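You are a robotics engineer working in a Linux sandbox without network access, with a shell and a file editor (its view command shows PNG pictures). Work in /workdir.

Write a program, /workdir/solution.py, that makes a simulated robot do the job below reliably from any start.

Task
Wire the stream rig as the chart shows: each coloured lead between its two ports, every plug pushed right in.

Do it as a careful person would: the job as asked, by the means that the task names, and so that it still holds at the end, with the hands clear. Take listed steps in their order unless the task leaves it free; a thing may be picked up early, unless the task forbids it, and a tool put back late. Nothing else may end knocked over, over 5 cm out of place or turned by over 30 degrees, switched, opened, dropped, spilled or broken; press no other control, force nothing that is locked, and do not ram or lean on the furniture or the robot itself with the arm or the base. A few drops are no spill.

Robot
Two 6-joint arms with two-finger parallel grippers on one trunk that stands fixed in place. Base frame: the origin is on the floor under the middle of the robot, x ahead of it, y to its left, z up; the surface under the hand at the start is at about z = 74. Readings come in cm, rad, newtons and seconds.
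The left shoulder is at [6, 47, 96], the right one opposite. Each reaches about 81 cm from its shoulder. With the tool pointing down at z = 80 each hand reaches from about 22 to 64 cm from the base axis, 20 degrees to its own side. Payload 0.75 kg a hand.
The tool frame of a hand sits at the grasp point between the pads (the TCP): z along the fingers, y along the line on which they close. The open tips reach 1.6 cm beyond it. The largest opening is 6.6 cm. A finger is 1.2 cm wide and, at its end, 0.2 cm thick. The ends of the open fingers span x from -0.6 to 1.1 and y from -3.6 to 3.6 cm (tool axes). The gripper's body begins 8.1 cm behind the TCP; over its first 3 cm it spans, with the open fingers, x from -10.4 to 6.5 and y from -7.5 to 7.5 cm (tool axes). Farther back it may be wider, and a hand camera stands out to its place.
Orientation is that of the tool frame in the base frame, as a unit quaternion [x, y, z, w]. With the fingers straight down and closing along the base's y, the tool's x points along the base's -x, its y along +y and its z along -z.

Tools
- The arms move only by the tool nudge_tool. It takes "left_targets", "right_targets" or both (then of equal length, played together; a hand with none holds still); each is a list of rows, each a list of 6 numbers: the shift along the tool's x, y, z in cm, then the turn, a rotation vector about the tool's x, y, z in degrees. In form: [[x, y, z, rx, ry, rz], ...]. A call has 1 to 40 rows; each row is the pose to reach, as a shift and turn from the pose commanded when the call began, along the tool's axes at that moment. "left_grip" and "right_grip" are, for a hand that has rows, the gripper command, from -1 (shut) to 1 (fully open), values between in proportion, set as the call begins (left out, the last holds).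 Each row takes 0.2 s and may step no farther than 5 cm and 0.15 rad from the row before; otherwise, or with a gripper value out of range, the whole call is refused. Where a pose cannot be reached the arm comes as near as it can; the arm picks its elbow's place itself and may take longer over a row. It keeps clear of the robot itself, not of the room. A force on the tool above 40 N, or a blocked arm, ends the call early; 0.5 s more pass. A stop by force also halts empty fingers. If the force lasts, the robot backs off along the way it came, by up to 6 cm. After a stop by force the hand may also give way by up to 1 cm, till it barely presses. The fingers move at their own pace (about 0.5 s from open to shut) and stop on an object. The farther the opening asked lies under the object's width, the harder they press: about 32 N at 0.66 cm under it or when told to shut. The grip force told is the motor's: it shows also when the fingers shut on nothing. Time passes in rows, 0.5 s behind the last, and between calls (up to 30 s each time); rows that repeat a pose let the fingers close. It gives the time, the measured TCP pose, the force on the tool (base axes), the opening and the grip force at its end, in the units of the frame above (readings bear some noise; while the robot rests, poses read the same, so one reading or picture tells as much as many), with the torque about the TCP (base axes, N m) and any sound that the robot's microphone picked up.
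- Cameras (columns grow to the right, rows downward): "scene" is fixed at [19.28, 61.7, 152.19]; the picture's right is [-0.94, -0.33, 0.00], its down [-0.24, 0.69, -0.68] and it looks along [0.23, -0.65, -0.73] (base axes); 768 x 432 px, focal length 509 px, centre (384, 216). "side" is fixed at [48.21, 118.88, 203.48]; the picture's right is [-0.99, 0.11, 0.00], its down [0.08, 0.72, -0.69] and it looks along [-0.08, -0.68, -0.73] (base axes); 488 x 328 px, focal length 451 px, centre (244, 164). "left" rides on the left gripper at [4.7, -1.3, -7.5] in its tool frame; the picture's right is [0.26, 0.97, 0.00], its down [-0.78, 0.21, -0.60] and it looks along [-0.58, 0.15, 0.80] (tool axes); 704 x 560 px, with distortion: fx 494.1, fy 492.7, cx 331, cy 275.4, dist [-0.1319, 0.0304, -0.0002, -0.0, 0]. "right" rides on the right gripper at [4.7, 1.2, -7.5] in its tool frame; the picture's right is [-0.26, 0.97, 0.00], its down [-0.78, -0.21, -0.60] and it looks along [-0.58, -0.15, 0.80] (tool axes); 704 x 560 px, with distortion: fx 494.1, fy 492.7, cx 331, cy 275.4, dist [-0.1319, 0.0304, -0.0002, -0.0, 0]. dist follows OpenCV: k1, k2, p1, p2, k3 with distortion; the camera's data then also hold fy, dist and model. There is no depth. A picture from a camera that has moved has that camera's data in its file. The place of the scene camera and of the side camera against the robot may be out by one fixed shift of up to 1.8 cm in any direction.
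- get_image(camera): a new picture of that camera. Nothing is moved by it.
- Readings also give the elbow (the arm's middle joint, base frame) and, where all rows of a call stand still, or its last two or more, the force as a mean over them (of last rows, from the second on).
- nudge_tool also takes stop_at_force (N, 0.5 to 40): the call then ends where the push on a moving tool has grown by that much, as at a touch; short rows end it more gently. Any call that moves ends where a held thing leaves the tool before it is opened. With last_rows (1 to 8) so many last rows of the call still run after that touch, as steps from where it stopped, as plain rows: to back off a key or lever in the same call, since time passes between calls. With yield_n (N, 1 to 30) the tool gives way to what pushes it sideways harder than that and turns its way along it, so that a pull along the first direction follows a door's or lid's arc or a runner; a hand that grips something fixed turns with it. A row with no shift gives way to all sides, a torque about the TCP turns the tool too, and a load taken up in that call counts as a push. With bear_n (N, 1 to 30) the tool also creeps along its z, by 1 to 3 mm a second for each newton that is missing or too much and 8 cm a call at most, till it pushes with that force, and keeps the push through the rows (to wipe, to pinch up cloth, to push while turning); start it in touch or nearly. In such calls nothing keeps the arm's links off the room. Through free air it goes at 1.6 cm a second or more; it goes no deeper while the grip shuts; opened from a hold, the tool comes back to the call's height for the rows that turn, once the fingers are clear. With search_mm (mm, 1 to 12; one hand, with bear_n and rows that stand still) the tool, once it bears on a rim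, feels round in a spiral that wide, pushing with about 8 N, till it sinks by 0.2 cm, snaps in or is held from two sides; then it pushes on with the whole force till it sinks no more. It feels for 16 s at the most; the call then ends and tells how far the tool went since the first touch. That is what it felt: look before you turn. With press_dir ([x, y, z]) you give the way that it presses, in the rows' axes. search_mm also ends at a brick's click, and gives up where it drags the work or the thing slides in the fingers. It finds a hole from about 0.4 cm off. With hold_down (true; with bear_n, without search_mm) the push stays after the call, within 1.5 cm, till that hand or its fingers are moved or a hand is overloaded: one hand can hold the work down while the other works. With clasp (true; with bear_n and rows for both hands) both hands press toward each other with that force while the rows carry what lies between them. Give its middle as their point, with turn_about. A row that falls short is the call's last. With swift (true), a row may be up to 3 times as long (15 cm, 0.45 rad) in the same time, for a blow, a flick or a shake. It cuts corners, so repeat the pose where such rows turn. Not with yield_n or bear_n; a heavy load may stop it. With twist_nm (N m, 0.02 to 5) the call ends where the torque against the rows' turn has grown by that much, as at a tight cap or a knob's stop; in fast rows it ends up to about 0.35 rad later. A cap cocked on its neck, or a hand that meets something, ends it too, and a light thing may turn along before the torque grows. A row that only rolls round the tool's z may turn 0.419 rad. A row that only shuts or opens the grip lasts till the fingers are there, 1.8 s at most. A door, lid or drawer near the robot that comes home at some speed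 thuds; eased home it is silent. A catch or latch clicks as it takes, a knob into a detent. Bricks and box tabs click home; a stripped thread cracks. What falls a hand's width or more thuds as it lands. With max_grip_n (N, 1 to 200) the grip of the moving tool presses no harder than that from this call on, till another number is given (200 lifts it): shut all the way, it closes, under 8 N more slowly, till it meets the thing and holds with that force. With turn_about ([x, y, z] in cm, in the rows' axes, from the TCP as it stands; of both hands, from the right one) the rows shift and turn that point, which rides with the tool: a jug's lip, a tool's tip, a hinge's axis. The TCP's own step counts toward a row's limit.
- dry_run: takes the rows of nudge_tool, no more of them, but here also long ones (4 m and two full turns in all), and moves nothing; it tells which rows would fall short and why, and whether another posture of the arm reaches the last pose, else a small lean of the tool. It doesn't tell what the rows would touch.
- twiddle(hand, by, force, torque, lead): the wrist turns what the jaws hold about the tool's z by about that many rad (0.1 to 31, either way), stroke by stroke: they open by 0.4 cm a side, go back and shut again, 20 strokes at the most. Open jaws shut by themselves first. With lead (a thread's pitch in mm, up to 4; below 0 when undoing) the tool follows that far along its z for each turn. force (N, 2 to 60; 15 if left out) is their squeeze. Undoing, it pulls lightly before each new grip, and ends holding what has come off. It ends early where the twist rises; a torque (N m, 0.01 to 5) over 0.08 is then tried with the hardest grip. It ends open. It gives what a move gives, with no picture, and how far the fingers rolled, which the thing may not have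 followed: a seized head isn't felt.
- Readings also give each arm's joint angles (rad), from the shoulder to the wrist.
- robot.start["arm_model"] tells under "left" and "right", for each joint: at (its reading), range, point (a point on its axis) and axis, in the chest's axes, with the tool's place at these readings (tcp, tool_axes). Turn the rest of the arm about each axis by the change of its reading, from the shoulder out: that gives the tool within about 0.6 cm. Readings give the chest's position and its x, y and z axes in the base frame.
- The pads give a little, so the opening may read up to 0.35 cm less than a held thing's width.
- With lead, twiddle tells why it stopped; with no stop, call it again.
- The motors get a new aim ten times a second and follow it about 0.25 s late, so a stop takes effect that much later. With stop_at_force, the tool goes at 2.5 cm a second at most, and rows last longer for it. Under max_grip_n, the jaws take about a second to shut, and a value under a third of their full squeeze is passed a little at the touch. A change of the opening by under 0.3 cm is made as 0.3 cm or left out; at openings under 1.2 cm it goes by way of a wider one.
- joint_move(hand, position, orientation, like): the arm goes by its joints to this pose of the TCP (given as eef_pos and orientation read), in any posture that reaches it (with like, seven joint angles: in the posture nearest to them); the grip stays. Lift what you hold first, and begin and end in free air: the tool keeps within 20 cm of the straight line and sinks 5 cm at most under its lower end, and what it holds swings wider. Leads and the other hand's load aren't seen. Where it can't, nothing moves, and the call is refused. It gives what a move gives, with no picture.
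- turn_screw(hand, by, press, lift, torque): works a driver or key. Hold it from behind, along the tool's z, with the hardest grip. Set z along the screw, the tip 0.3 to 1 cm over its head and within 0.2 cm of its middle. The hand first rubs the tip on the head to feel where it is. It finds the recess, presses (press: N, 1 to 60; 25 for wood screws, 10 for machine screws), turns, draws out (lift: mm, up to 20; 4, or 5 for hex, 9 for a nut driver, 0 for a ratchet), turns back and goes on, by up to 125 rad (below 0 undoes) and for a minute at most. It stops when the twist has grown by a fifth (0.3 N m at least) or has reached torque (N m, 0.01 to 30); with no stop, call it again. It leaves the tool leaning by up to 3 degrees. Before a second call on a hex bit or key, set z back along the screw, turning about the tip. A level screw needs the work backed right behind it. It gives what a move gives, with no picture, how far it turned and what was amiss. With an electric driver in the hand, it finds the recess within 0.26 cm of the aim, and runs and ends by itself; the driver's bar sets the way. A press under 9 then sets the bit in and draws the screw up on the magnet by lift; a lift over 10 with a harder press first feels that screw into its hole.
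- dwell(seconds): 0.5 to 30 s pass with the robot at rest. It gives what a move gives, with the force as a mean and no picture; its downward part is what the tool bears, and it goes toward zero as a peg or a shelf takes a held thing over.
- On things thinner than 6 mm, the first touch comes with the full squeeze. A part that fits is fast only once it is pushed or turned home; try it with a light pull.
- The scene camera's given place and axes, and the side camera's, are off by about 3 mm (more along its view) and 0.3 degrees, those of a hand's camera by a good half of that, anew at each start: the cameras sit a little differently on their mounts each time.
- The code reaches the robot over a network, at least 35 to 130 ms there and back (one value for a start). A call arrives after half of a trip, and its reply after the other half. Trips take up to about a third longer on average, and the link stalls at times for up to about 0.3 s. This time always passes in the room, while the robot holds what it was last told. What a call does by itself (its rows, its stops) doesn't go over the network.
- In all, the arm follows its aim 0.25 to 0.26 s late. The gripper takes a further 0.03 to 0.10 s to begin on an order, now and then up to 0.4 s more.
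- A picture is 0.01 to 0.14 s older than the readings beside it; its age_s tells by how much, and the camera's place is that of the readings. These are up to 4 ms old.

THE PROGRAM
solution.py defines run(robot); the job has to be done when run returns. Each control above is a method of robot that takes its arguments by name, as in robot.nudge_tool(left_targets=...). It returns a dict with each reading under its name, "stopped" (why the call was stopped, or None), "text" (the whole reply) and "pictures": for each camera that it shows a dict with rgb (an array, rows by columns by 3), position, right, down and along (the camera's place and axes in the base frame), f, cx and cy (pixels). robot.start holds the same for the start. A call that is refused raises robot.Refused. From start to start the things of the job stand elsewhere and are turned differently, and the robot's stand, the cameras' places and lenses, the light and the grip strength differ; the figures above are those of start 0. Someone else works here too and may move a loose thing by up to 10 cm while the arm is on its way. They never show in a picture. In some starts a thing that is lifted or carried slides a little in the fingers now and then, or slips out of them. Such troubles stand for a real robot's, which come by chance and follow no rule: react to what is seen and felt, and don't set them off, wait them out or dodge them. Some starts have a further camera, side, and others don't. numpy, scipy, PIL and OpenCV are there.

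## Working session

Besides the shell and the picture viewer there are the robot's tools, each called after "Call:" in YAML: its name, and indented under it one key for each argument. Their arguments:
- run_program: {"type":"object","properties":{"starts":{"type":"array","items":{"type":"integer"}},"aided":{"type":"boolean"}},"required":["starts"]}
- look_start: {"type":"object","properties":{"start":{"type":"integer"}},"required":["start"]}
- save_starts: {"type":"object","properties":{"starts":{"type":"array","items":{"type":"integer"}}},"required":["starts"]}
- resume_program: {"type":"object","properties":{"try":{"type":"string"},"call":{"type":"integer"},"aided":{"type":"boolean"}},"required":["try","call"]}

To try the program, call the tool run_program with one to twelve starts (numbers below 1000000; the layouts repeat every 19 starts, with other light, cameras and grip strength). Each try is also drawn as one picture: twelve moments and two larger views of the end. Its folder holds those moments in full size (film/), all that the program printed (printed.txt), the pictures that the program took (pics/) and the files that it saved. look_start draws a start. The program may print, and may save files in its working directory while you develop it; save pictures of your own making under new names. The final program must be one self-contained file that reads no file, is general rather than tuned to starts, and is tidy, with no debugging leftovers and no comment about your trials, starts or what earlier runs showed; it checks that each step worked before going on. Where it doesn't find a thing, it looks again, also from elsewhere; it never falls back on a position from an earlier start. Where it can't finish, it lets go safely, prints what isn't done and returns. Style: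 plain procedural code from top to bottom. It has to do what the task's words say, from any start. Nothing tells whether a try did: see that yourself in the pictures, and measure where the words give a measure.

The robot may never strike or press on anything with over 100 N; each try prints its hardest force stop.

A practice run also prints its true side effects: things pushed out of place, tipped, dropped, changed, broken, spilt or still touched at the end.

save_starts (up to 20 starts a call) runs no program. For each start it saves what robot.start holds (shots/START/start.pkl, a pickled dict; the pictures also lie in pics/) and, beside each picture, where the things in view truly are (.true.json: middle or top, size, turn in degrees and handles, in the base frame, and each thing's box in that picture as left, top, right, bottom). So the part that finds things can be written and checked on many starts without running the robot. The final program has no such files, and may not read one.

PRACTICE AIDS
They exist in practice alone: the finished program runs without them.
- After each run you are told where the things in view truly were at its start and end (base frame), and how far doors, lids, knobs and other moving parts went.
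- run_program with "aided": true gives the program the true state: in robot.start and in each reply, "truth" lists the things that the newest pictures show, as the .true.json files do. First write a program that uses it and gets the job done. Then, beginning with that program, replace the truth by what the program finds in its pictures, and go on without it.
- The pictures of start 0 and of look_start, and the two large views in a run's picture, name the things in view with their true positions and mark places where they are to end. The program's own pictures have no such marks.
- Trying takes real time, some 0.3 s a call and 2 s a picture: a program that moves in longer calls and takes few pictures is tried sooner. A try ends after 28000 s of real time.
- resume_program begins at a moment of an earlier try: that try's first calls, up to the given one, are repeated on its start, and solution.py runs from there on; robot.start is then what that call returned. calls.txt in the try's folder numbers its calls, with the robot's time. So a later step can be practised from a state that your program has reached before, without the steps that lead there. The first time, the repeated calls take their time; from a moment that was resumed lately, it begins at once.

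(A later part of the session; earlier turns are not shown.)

View /workdir/view/a.png

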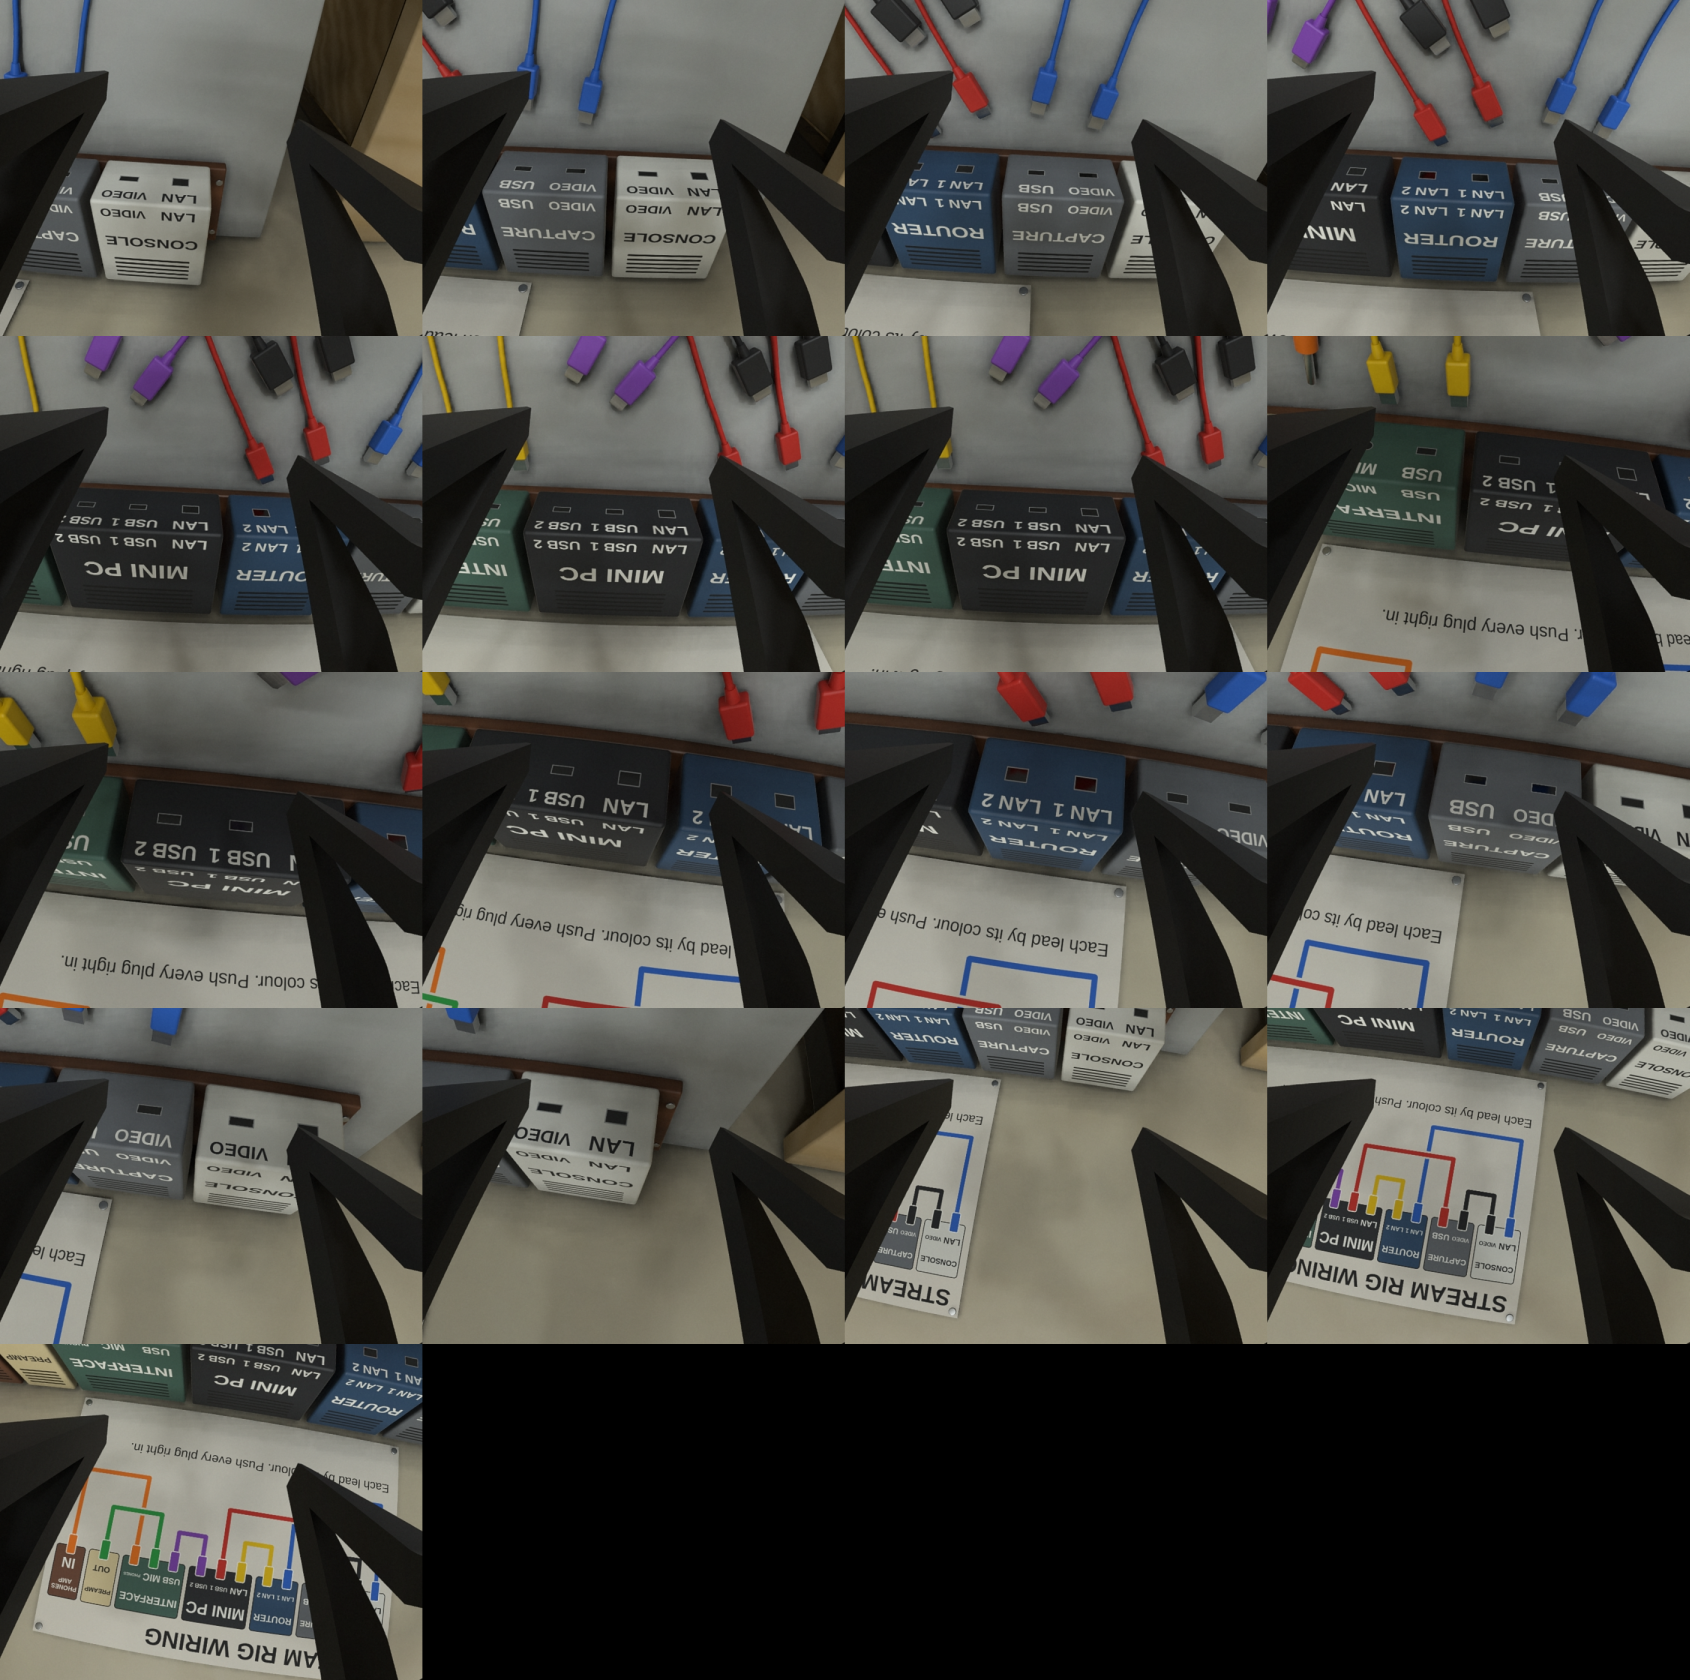

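View /workdir/view/b.png

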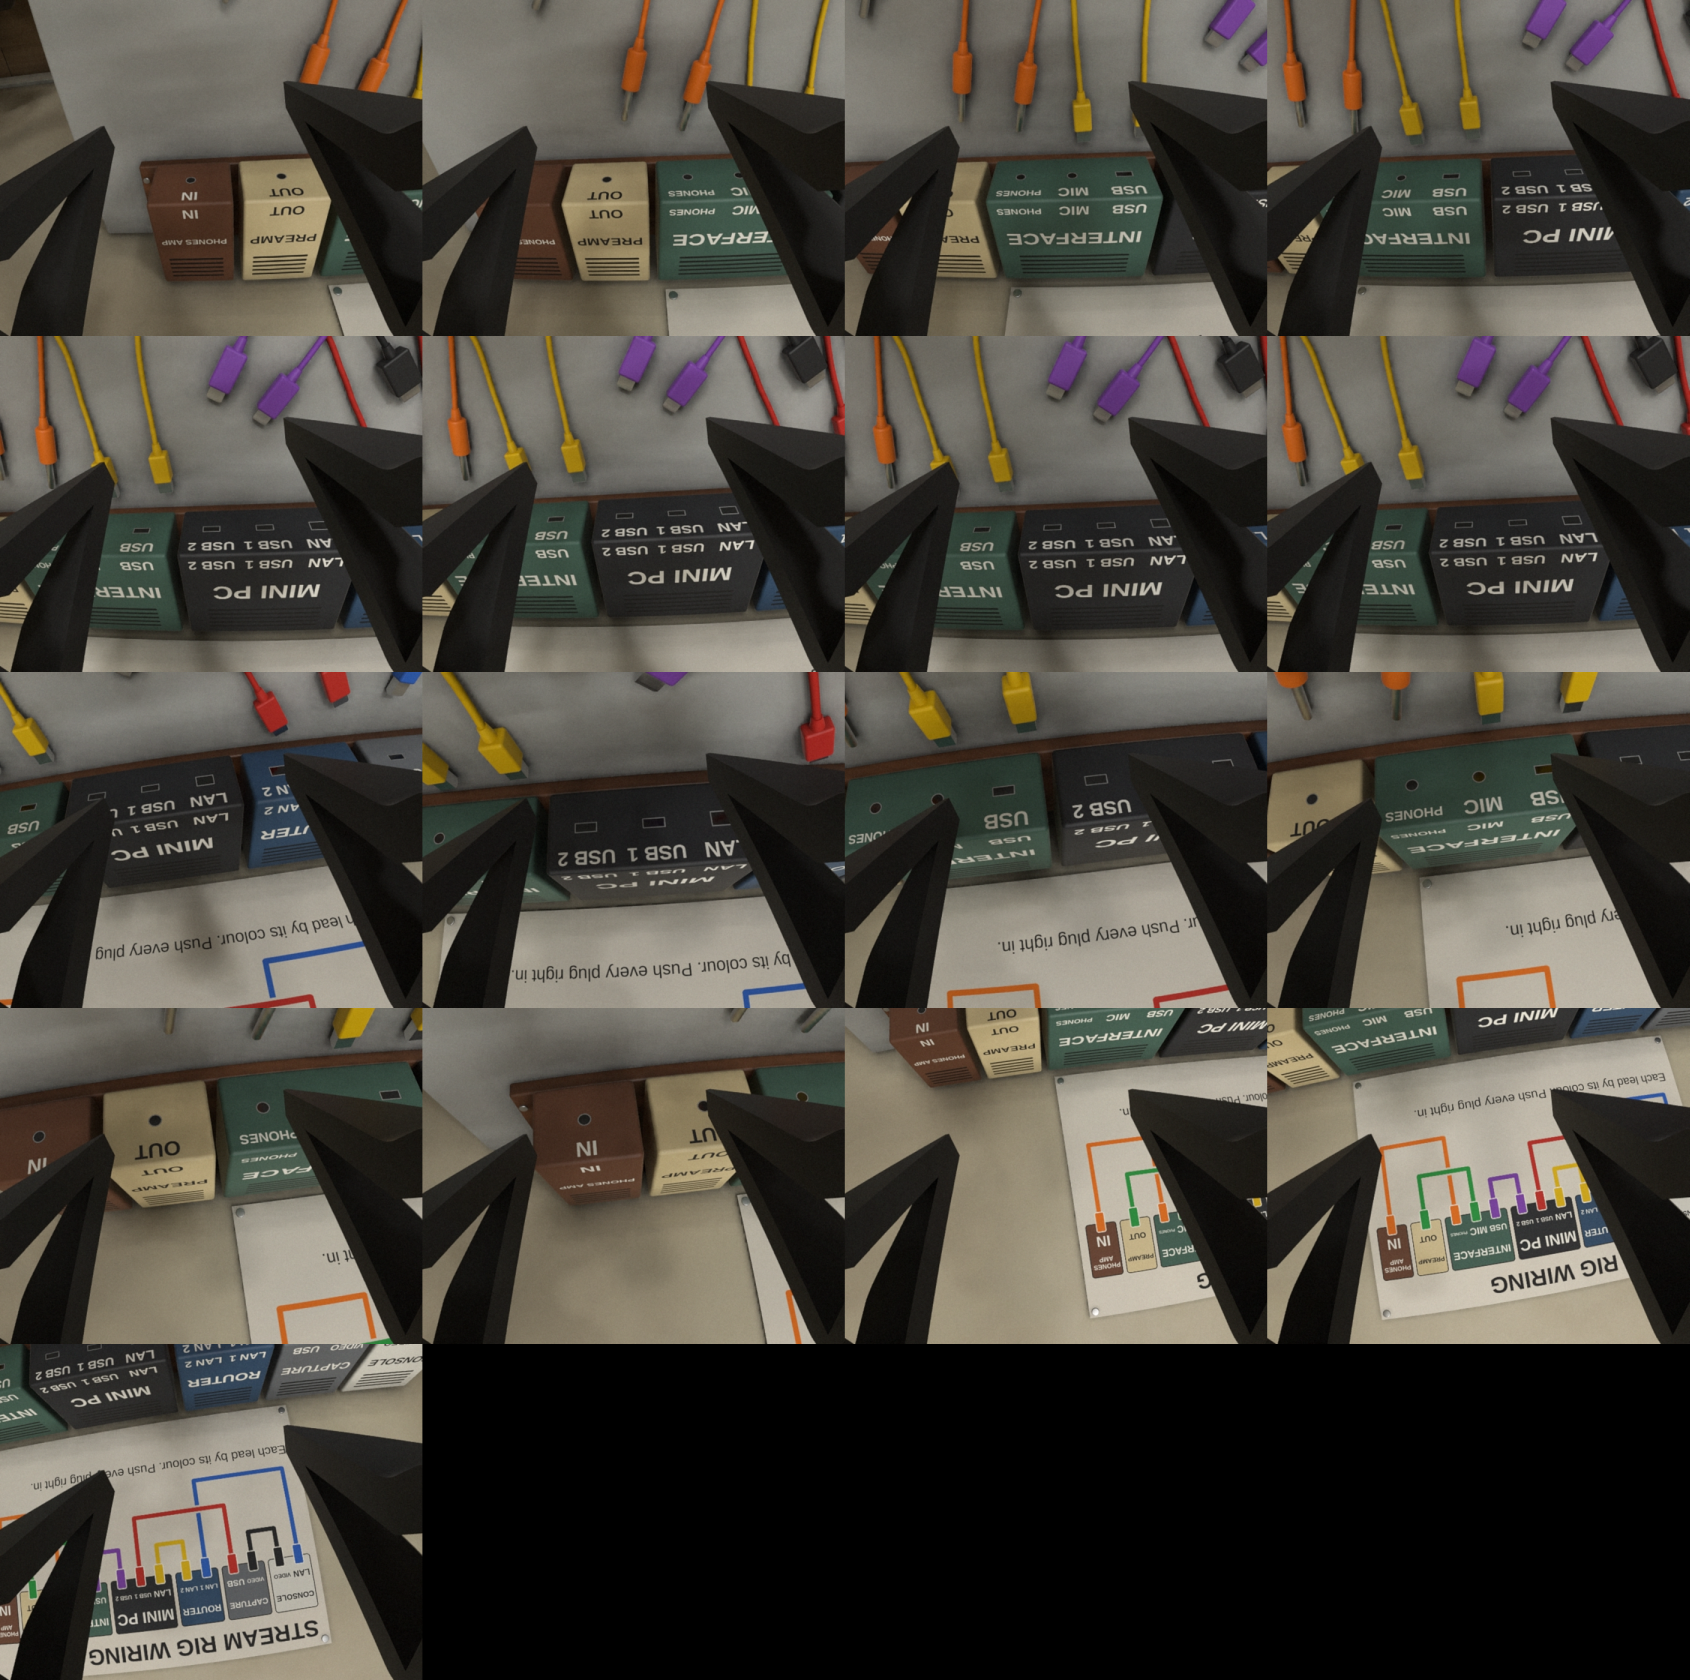

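```bash
cd /workdir; cat > dev/sfm.py <<'E'
import pickle, numpy as np, cv2, sys
from scipy.spatial.transform import Rotation as Rot
from scipy.optimize import least_squares
from scipy.sparse import lil_matrix
def K(p): return np.array([[p['f'],0,p['cx']],[0,p.get('fy',p['f']),p['cy']],[0,0,1.]])
def D(p): return np.array(p.get('dist',np.zeros(5)),float)
def RC(p):
    R=np.c_[p['right'],p['down'],p['along']]; u,s,v=np.linalg.svd(R); return u@v, np.array(p['position'],float)
def und(p,uv): return cv2.undistortPointsIter(np.array(uv,float).reshape(-1,1,2),K(p),D(p),None,None,(3,30,1e-9)).reshape(-1,2)
def masks(L):
    M={}
    for c in('left','right'):
        g=np.array([cv2.GaussianBlur(e['pic']['rgb'].max(2),(0,0),1) for e in L if e['cam']==c])
        m=(g.max(0)<85).astype(np.uint8)
        M[c]=1-cv2.dilate(m,np.ones((15,15),np.uint8))
    return M
if __name__=='__main__':
    run=sys.argv[1]
    L=[e for e in pickle.load(open(f'runs/{run}/log.pkl','rb')) if e['cam']!='scene']
    M=masks(L)
    cv2.imwrite('view/a.png',np.hstack([M['left'],M['right']])*255)
    sift=cv2.SIFT_create(contrastThreshold=0.02)
    F=[]
    for e in L:
        g=cv2.cvtColor(e['pic']['rgb'],cv2.COLOR_RGB2GRAY)
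        k,d=sift.detectAndCompute(g,M[e['cam']])
        F.append((und(e['pic'],[q.pt for q in k]),d))
    P=[RC(e['pic']) for e in L]
    bf=cv2.BFMatcher(); pairs=[]
    for i in range(len(L)):
        for j in range(i):
            if np.linalg.norm(P[i][1]-P[j][1])>22: continue
            ms=[a for a,b in bf.knnMatch(F[i][1],F[j][1],k=2) if a.distance<0.75*b.distance]
            keep=[]
            for m in ms:
                a=P[i][0]@np.r_[F[i][0][m.queryIdx],1]; b=P[j][0]@np.r_[F[j][0][m.trainIdx],1]
                def hit(C,d):
                    t=[(58-C[0])/d[0] if d[0]>0 else 1e9,(74-C[2])/d[2] if d[2]<0 else 1e9]
                    X=C+min(t)*d
                    if X[2]>80:
                        t=[(66-C[0])/d[0] if d[0]>0 else 1e9,(80-C[2])/d[2] if d[2]<0 else 1e9]; X=C+min(t)*d
                    return X
                if np.linalg.norm(hit(P[i][1],a)-hit(P[j][1],b))<4: keep.append(m)
            if len(keep)<12: continue
            a=np.array([F[i][0][m.queryIdx] for m in keep]); b=np.array([F[j][0][m.trainIdx] for m in keep])
            E,inl=cv2.findEssentialMat(a,b,np.eye(3),cv2.RANSAC,0.999,1.2/494)
            if inl is None or inl.sum()<12: continue
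            pairs+= [(i,j,*x,*y) for x,y,q in zip(a,b,inl.ravel()) if q]
    A=np.array(pairs); print(len(A),np.bincount(np.r_[A[:,0],A[:,1]].astype(int)))
    pickle.dump(A,open(f'dev/m_{run}.pkl','wb'))
    I=A[:,0].astype(int);J=A[:,1].astype(int);a=np.c_[A[:,2:4],np.ones(len(A))];b=np.c_[A[:,4:6],np.ones(len(A))]
    R0=np.array([p[0] for p in P]);C0=np.array([p[1] for p in P]);n=len(L)
    def un(x):
        x=x.reshape(n,6); return Rot.from_rotvec(x[:,:3]).as_matrix()@R0, C0+x[:,3:]
    def res(x):
        R,C=un(x); u=np.einsum('nij,nj->ni',R[I],a); v=np.einsum('nij,nj->ni',R[J],b); t=C[J]-C[I]
        e=(np.cross(u,v)*t).sum(1)/np.sqrt((np.cross(t,u)**2).sum(1)+(np.cross(t,v)**2).sum(1)+1e-6)
        return np.r_[e*494/0.3,(x.reshape(n,6)/[.06,.06,.06,.6,.6,.6]).ravel()]
    x=np.zeros(n*6)
    for fs in(30,8,2):
        x=least_squares(res,x,loss='cauchy',f_scale=fs,max_nfev=25,x_scale='jac').x
        print(fs,np.median(abs(res(x)[:len(A)]))*0.3)
    R,C=un(x)
    for e,q in zip(L,x.reshape(n,6)): print(e['cam'],e['tag'],np.degrees(q[:3]).round(1),q[3:].round(2))
    u=np.einsum('nij,nj->ni',R[I],a); v=np.einsum('nij,nj->ni',R[J],b); t=C[J]-C[I]
    w=np.cross(u,v); s=(np.cross(t,v)*w).sum(1)/(w*w).sum(1); X=C[I]+s[:,None]*u
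    ok=(abs(res(x)[:len(A)])<2)&(np.linalg.norm(w,axis=1)>0.2)
    pickle.dump((R,C,X[ok]),open(f'dev/p_{run}.pkl','wb'))
    im=np.full((900,1800,3),255,np.uint8)
    for p in X[ok]:
        cv2.circle(im,(int((p[0]-35)*20),int((112-p[2])*20)),1,(0,0,0),-1); cv2.circle(im,(int(1300-p[1]*11),int((75-p[0])*11)),1,(0,0,200),-1)
    cv2.imwrite('view/b.png',im)
E
time python3 dev/sfm.py 003_start0
```

```text
14897 [ 191  361  356  357  814 1437 1459 1259  905 1017  605  417  331  137
  762 1507 2396  146  288  386  933 1768 1747 1754 1731  674  622  838
  437  177   64  417 1563 1938]
30 0.3721744049419326
8 0.1981581018894544
2 0.14915682160305682
left top [24.1 14.9  2. ] [ 4.13 -9.51  5.91]
left top [-0.1  0.5 -0.9] [-0.11  0.06 -0.05]
left top [ 0.1  0.5 -0.7] [ 0.    0.07 -0.09]
left top [ 0.2  0.5 -0.9] [ 0.08  0.19 -0.15]
left top [ 0.2 -2.  -0.7] [-0.45  0.17 -1.02]
left top [ 0.7  0.7 -0.9] [ 0.13  0.22 -0.17]
left top [ 0.5  0.4 -0.9] [ 0.07  0.27 -0.23]
left front [ 0.9  0.7 -0.9] [0.31 0.43 0.05]
left front [ 1.3  6.4 -0.1] [0.26 0.23 2.74]
left front [ 1.4 -0.1 -0.2] [ 0.33  0.32 -0.22]
left front [ 1.4 -0.1 -0.1] [ 0.23  0.29 -0.16]
left front [ 1.3 -0.1 -0.1] [ 0.1   0.24 -0.04]
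left front [ 1.3 -0.2 -0. ] [-0.    0.15 -0.07]
left front [ 9.2  1.  17.1] [ 0.12 -6.05  0.19]
left chart [ 1.3  0.1 -0.1] [-0.03  0.05 -0.19]
left chart [ 1.6 -0.1 -0.1] [ 0.16  0.18 -0.29]
left chart [ 1.6  0.2 -0.1] [ 0.35  0.25 -0.25]
right top [-1.7  1.1  0.6] [-0.08  0.32 -0.01]
right top [-1.6  1.1  0.8] [-0.09  0.01  0.17]
right top [-2.   0.8  0.5] [-0.13  0.14  0.13]
right top [-2.   0.9  0.5] [-0.14 -0.03  0.24]
right top [-3.   1.6  0.1] [-0.51 -0.42 -0.29]
right top [-1.5  1.1  0.3] [-0.24 -0.41  0.68]
right top [-2.   1.   0.3] [-0.38 -0.41  0.27]
right front [-2.   1.   0.2] [-0.39 -0.4   0.27]
right front [ 2.2 -2.3 -0.5] [-0.19  0.13  2.45]
right front [-5.3  8.2 -0. ] [-1.2  -1.62  1.1 ]
right front [-1.9 -0.3 -0.4] [ 0.   -0.02 -0.04]
right front [-2.  -0.8 -0.3] [ 0.21 -0.02 -0.34]
right front [-2.2 -0.6 -0.3] [ 0.26  0.01 -0.27]
right front [-2.5 -0.7 -0.4] [ 0.37  0.12 -0.32]
right chart [-1.7 -0.8 -0.7] [ 0.25 -0.14 -0.34]
right chart [-1.5 -0.9 -1. ] [ 0.04 -0.16 -0.3 ]
right chart [-1.5 -0.3 -1.2] [-0.33 -0.4  -0.4 ]
real	0m37.973s
user	0m54.953s
sys	0m0.534s
```

View /workdir/view/b.png

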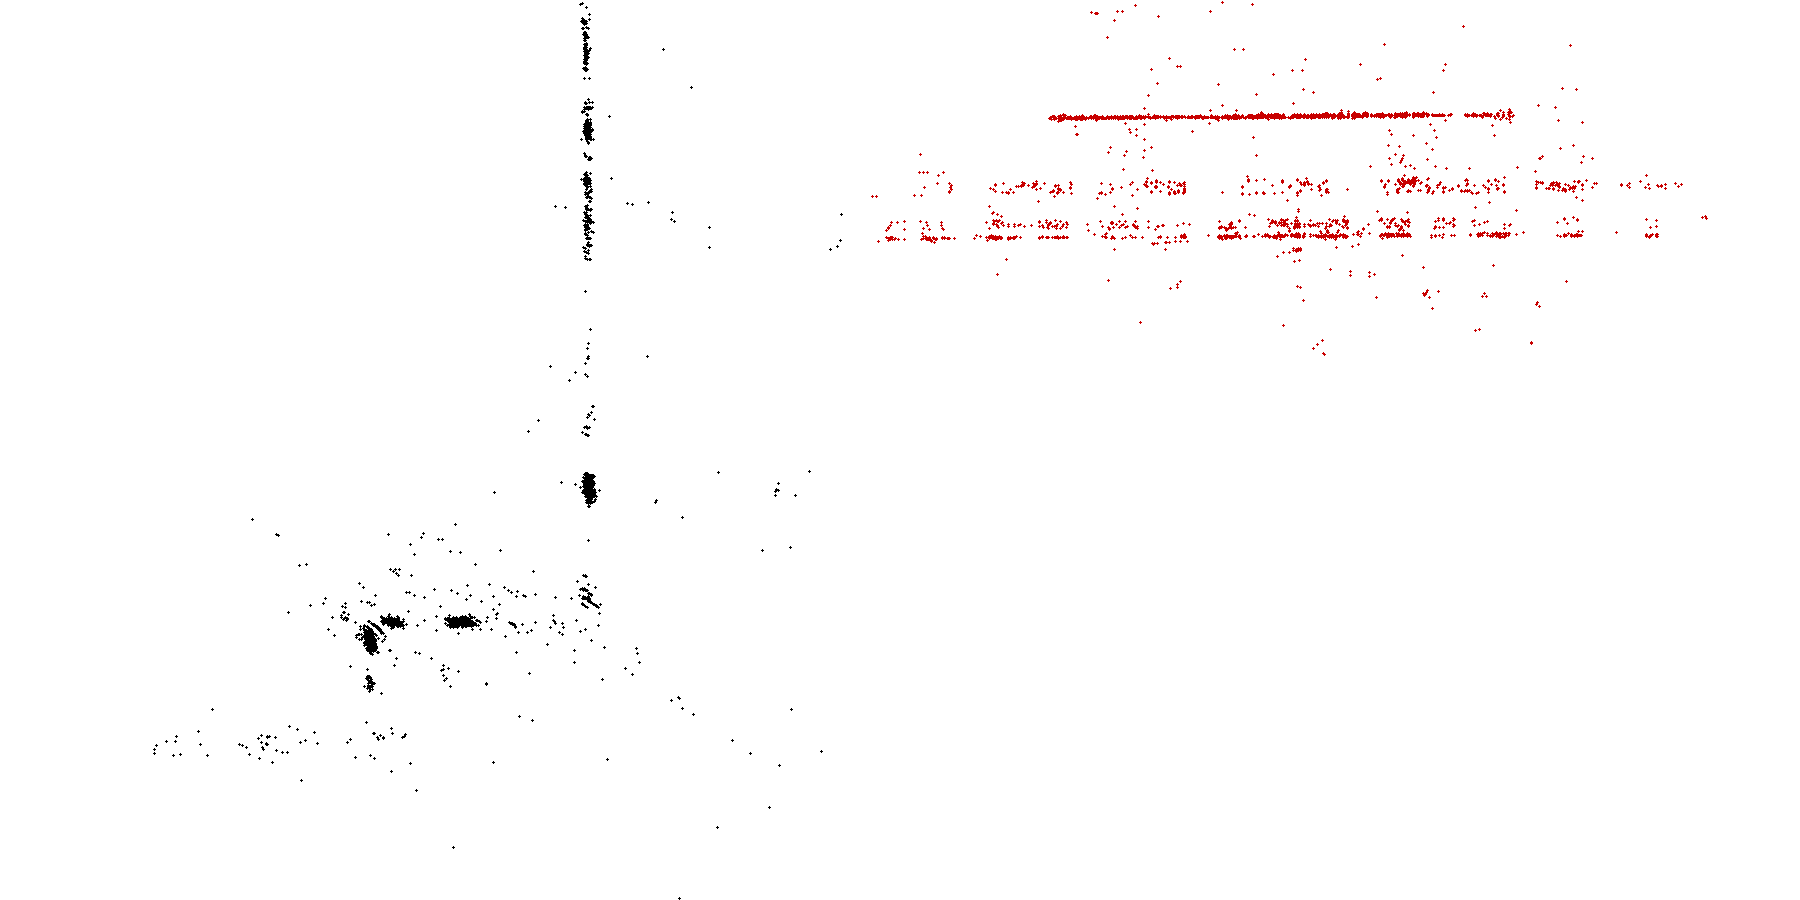

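```bash
cd /workdir; cat > dev/sfm2.py <<'E'
import sys; sys.path.insert(0,'/workdir/dev')
from sfm import *
run='003_start0'
L=[e for e in pickle.load(open(f'runs/{run}/log.pkl','rb')) if e['cam']!='scene']
M=masks(L); n=len(L)
P=[RC(e['pic']) for e in L]; R0=np.array([p[0] for p in P]);C0=np.array([p[1] for p in P])
init={('left','top'):[.1,.5,-.9,0,.1,-.1],('left','front'):[1.35,-.1,-.1,.2,.27,-.15],('left','chart'):[1.5,.1,-.1,.15,.15,-.25],
('right','top'):[-1.9,1,.4,-.2,-.1,.2],('right','front'):[-2.1,-.6,-.3,.2,0,-.25],('right','chart'):[-1.6,-.7,-1,0,-.2,-.35]}
x=np.array([init[e['cam'],e['tag']] for e in L]); x[:,:3]=np.radians(x[:,:3]); x=np.r_[x.ravel(),80.9,64.3]
XF=53.5
def un(x):
    q=x[:n*6].reshape(n,6); return Rot.from_rotvec(q[:,:3]).as_matrix()@R0, C0+q[:,3:]
def proj(p,R,C,X):
    q=(X-C)@R; u=q[...,0]/q[...,2]; v=q[...,1]/q[...,2]; r=u*u+v*v; k=D(p); s=1+k[0]*r+k[1]*r*r
    return np.stack([(u*s+2*k[2]*u*v+k[3]*(r+2*u*u))*p['f']+p['cx'],(v*s+k[2]*(r+2*v*v)+2*k[3]*u*v)*p.get('fy',p['f'])+p['cy']],-1),(q[...,2]>1)&(r<1.2)
def grid(pl,x,S):
    ys=38-np.arange(76*S)/S
    if pl==0: a,b=np.meshgrid(ys,82-np.arange(9*S)/S); return np.stack([a*0+XF,a,b],-1)
    if pl==1: a,b=np.meshgrid(ys,64.5-np.arange(12*S)/S); return np.stack([b,a,a*0+x[-2]],-1)
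    a,b=np.meshgrid(ys,120-np.arange(38*S)/S); return np.stack([a*0+x[-1],a,b],-1)
def ortho(i,x,X,pl):
    R,C=un(x); uv,ok=proj(L[i]['pic'],R[i],C[i],X); uv=uv.astype(np.float32)
    im=cv2.remap(L[i]['pic']['rgb'],uv,None,cv2.INTER_CUBIC); m=cv2.remap(M[L[i]['cam']],uv,None,cv2.INTER_NEAREST)*ok
    d=X-C[i]; r=np.linalg.norm(d,axis=-1); w=abs(d[...,2 if pl==1 else 0])/r/r*m
    return im,w
for it in range(4):
    A=[]
    for pl in range(3):
        S=(25,20,12)[pl]; X=grid(pl,x,S)
        valid=[(X[...,2]<80.6)&(X[...,2]>76.5),(X[...,0]>54)&(X[...,0]<62.5),(abs(X[...,1]-1.5)<21)&(X[...,2]>84)][pl]&(X[...,1]<39)&(X[...,1]>-34)
        O=[ortho(i,x,X,pl) for i in range(n)]
        G=[cv2.cvtColor(o[0],cv2.COLOR_RGB2GRAY).astype(np.float32) for o in O]
        G=[cv2.GaussianBlur(g,(0,0),1.0) for g in G]
        V=[cv2.erode((o[1]>(0.012,0.012,0.012)[pl]).astype(np.uint8),np.ones((31,31))) for o in O]
        R,C=un(x); s=(14,8,4,3)[it]; h=12
        for i in range(n):
            mk=(V[i]*valid).astype(np.uint8)
            if mk.sum()<500: continue
            pts=cv2.goodFeaturesToTrack(G[i],60,0.15,14,mask=mk,blockSize=9)
            if pts is None: continue
            for u,v in pts.reshape(-1,2).astype(int):
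                if min(u,v)<h+s or v+h+s>=X.shape[0] or u+h+s>=X.shape[1]: continue
                T=G[i][v-h:v+h+1,u-h:u+h+1]
                if T.std()<8: continue
                for j in range(n):
                    if j==i or not V[j][v,u]: continue
                    c=cv2.matchTemplate(G[j][v-h-s:v+h+s+1,u-h-s:u+h+s+1],T,cv2.TM_CCOEFF_NORMED)
                    b,a=np.unravel_index(c.argmax(),c.shape)
                    if c[b,a]<0.9 or min(a,b)==0 or max(a,b)==2*s: continue
                    da=a-s+0.5*(c[b,a-1]-c[b,a+1])/(c[b,a-1]-2*c[b,a]+c[b,a+1]); db=b-s+0.5*(c[b-1,a]-c[b+1,a])/(c[b-1,a]-2*c[b,a]+c[b+1,a])
                    Y=X[v,u]+da*(X[v,u+1]-X[v,u])+db*(X[v+1,u]-X[v,u])
                    p=(X[v,u]-C[i])@R[i]; q=(Y-C[j])@R[j]
                    A.append((i,j,pl,*(p/p[2]),*(q/q[2])))
    A=np.array(A); I,J,PL=A[:,:3].astype(int).T; a=A[:,3:6]; b=A[:,6:9]; ax=np.where(PL==1,2,0); k=np.arange(len(A))
    def res(x):
        R,C=un(x); u=np.einsum('nij,nj->ni',R[I],a); v=np.einsum('nij,nj->ni',R[J],b); d=np.array([XF,x[-2],x[-1]])[PL]
        X=C[I]+u*((d-C[I,ax])/u[k,ax])[:,None]; Y=C[J]+v*((d-C[J,ax])/v[k,ax])[:,None]
        e=X-Y; e=np.c_[e[:,1],e[k,2-ax]]
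        return np.r_[e.ravel()/0.02,(x[:n*6].reshape(n,6)/[.05,.05,.05,.3,.3,.3]).ravel()]
    sp=lil_matrix((2*len(A)+n*6,n*6+2),dtype=int)
    for c in range(6):
        for r in range(2): sp[2*k+r,I*6+c]=1; sp[2*k+r,J*6+c]=1
    sp[:2*len(A),-2:]=1; sp[2*len(A)+np.arange(n*6),np.arange(n*6)]=1
    for q in range(12):
        r0=res(x); w=1/(1+(r0/(4 if q<4 else 1))**2); w[2*len(A):]=1
        from scipy.optimize._numdiff import approx_derivative
        Jm=approx_derivative(res,x,method='2-point',sparsity=sp); H=(Jm.T@Jm.multiply(w[:,None])).toarray(); x=x-np.linalg.solve(H,Jm.T@(w*r0))
    print(it,len(A),np.median(abs(res(x)[:2*len(A)]))*0.02,x[-2:])
for i,(e,q) in enumerate(zip(L,x[:n*6].reshape(n,6))): print(e['cam'],e['tag'],np.degrees(q[:3]).round(2),q[3:].round(2),(I==i).sum(),(J==i).sum())
pickle.dump((x,un(x)),open('dev/ba0.pkl','wb'))
for pl,S in((0,50),(1,50),(2,20)):
    X=grid(pl,x,S); s=0;t=1e-30
    for i in range(n):
        im,w=ortho(i,x,X,pl); w=(w*10)**4*cv2.blur(cv2.erode((w>0).astype(np.float32),np.ones((21,21))),(21,21)); s=s+im*w[...,None]; t=t+w[...,None]
    cv2.imwrite(f'dev/tex{pl}.png',np.clip(s/t*1.3,0,255).astype(np.uint8)[:,:,::-1])
a=np.vstack([cv2.imread('dev/tex1.png'),cv2.imread('dev/tex0.png')])
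cv2.imwrite('view/a.png',np.vstack([a[:,:1900],a[:,1900:]]))
E
time python3 dev/sfm2.py
```

```text
0 9104 0.003339044978353911 [81.03411049 64.3693936 ]
1 13221 0.0022023493304434982 [81.00273485 64.38417421]
2 13287 0.0022110947999215425 [81.01760459 64.37519568]
3 13215 0.00218885752069653 [81.01420028 64.37754443]
left top [-0.54  0.72 -1.05] [ 0.15 -0.32 -0.09] 158 156
left top [-0.32  0.78 -1.1 ] [ 0.19 -0.17 -0.05] 304 282
left top [-0.19  0.78 -1.11] [ 0.25 -0.03 -0.06] 319 324
left top [-0.06  0.77 -1.17] [ 0.29  0.05 -0.09] 392 400
left top [ 0.06  0.74 -1.28] [ 0.34  0.14 -0.06] 641 608
left top [ 0.19  0.82 -1.43] [ 0.28  0.32 -0.15] 537 609
left top [ 0.1   0.7  -1.42] [ 0.26  0.33 -0.13] 568 608
left front [ 0.59  0.5  -1.18] [0.36 0.4  0.02] 505 451
left front [ 1.09  0.49 -0.64] [ 0.42  0.28 -0.02] 256 255
left front [ 1.08  0.27 -0.56] [ 0.39  0.22 -0.  ] 388 383
left front [ 1.02  0.2  -0.46] [ 0.37  0.17 -0.01] 313 275
left front [ 0.99  0.15 -0.49] [ 0.34  0.1  -0.01] 259 207
left front [ 0.94  0.16 -0.46] [ 0.26 -0.02 -0.  ] 213 193
left front [ 0.88  0.15 -0.33] [ 0.21 -0.14 -0.07] 100 91
left chart [ 1.04  0.32 -0.48] [ 0.32 -0.03 -0.22] 443 413
left chart [ 1.31  0.19 -0.44] [ 0.41  0.16 -0.21] 640 707
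left chart [ 1.32  0.23 -0.46] [ 0.49  0.29 -0.21] 846 1006
right top [-1.76  1.61  0.51] [-0.07  0.29  0.39] 101 108
right top [-2.    1.31  0.47] [-0.05  0.18  0.37] 199 198
right top [-2.17  1.09  0.35] [-0.07  0.09  0.33] 332 321
right top [-2.29  0.82  0.18] [-0.11 -0.05  0.27] 520 536
right top [-3.16  1.42 -0.12] [-0.46 -0.51 -0.32] 672 650
right top [-1.76  0.26 -0.13] [-0.38 -0.43  0.45] 664 638
right top [-2.3   0.68 -0.12] [-0.4  -0.43  0.18] 692 649
right front [-2.25  0.66 -0.16] [-0.4  -0.45  0.18] 665 635
right front [0. 0. 0.] [0. 0. 0.] 0 0
right front [0. 0. 0.] [0. 0. 0.] 0 0
right front [-2.23 -0.42 -0.74] [ 0.08 -0.06 -0.  ] 299 278
right front [-2.25 -0.45 -0.6 ] [ 0.15 -0.03 -0.02] 233 205
right front [-2.35 -0.41 -0.56] [ 0.21  0.04 -0.  ] 128 114
right front [-2.44 -0.38 -0.53] [0.29 0.1  0.01] 55 50
right chart [-1.99 -0.63 -1.03] [ 0.29  0.04 -0.1 ] 368 323
right chart [-1.82 -0.69 -1.26] [ 0.19 -0.12 -0.11] 540 542
right chart [-1.78  0.01 -1.46] [-0.1  -0.42 -0.26] 865 1000/workdir/dev/sfm2.py:22: RuntimeWarning: overflow encountered in cast
  R,C=un(x); uv,ok=proj(L[i]['pic'],R[i],C[i],X); uv=uv.astype(np.float32)

real	0m33.696s
user	0m33.222s
sys	0m2.307s
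```

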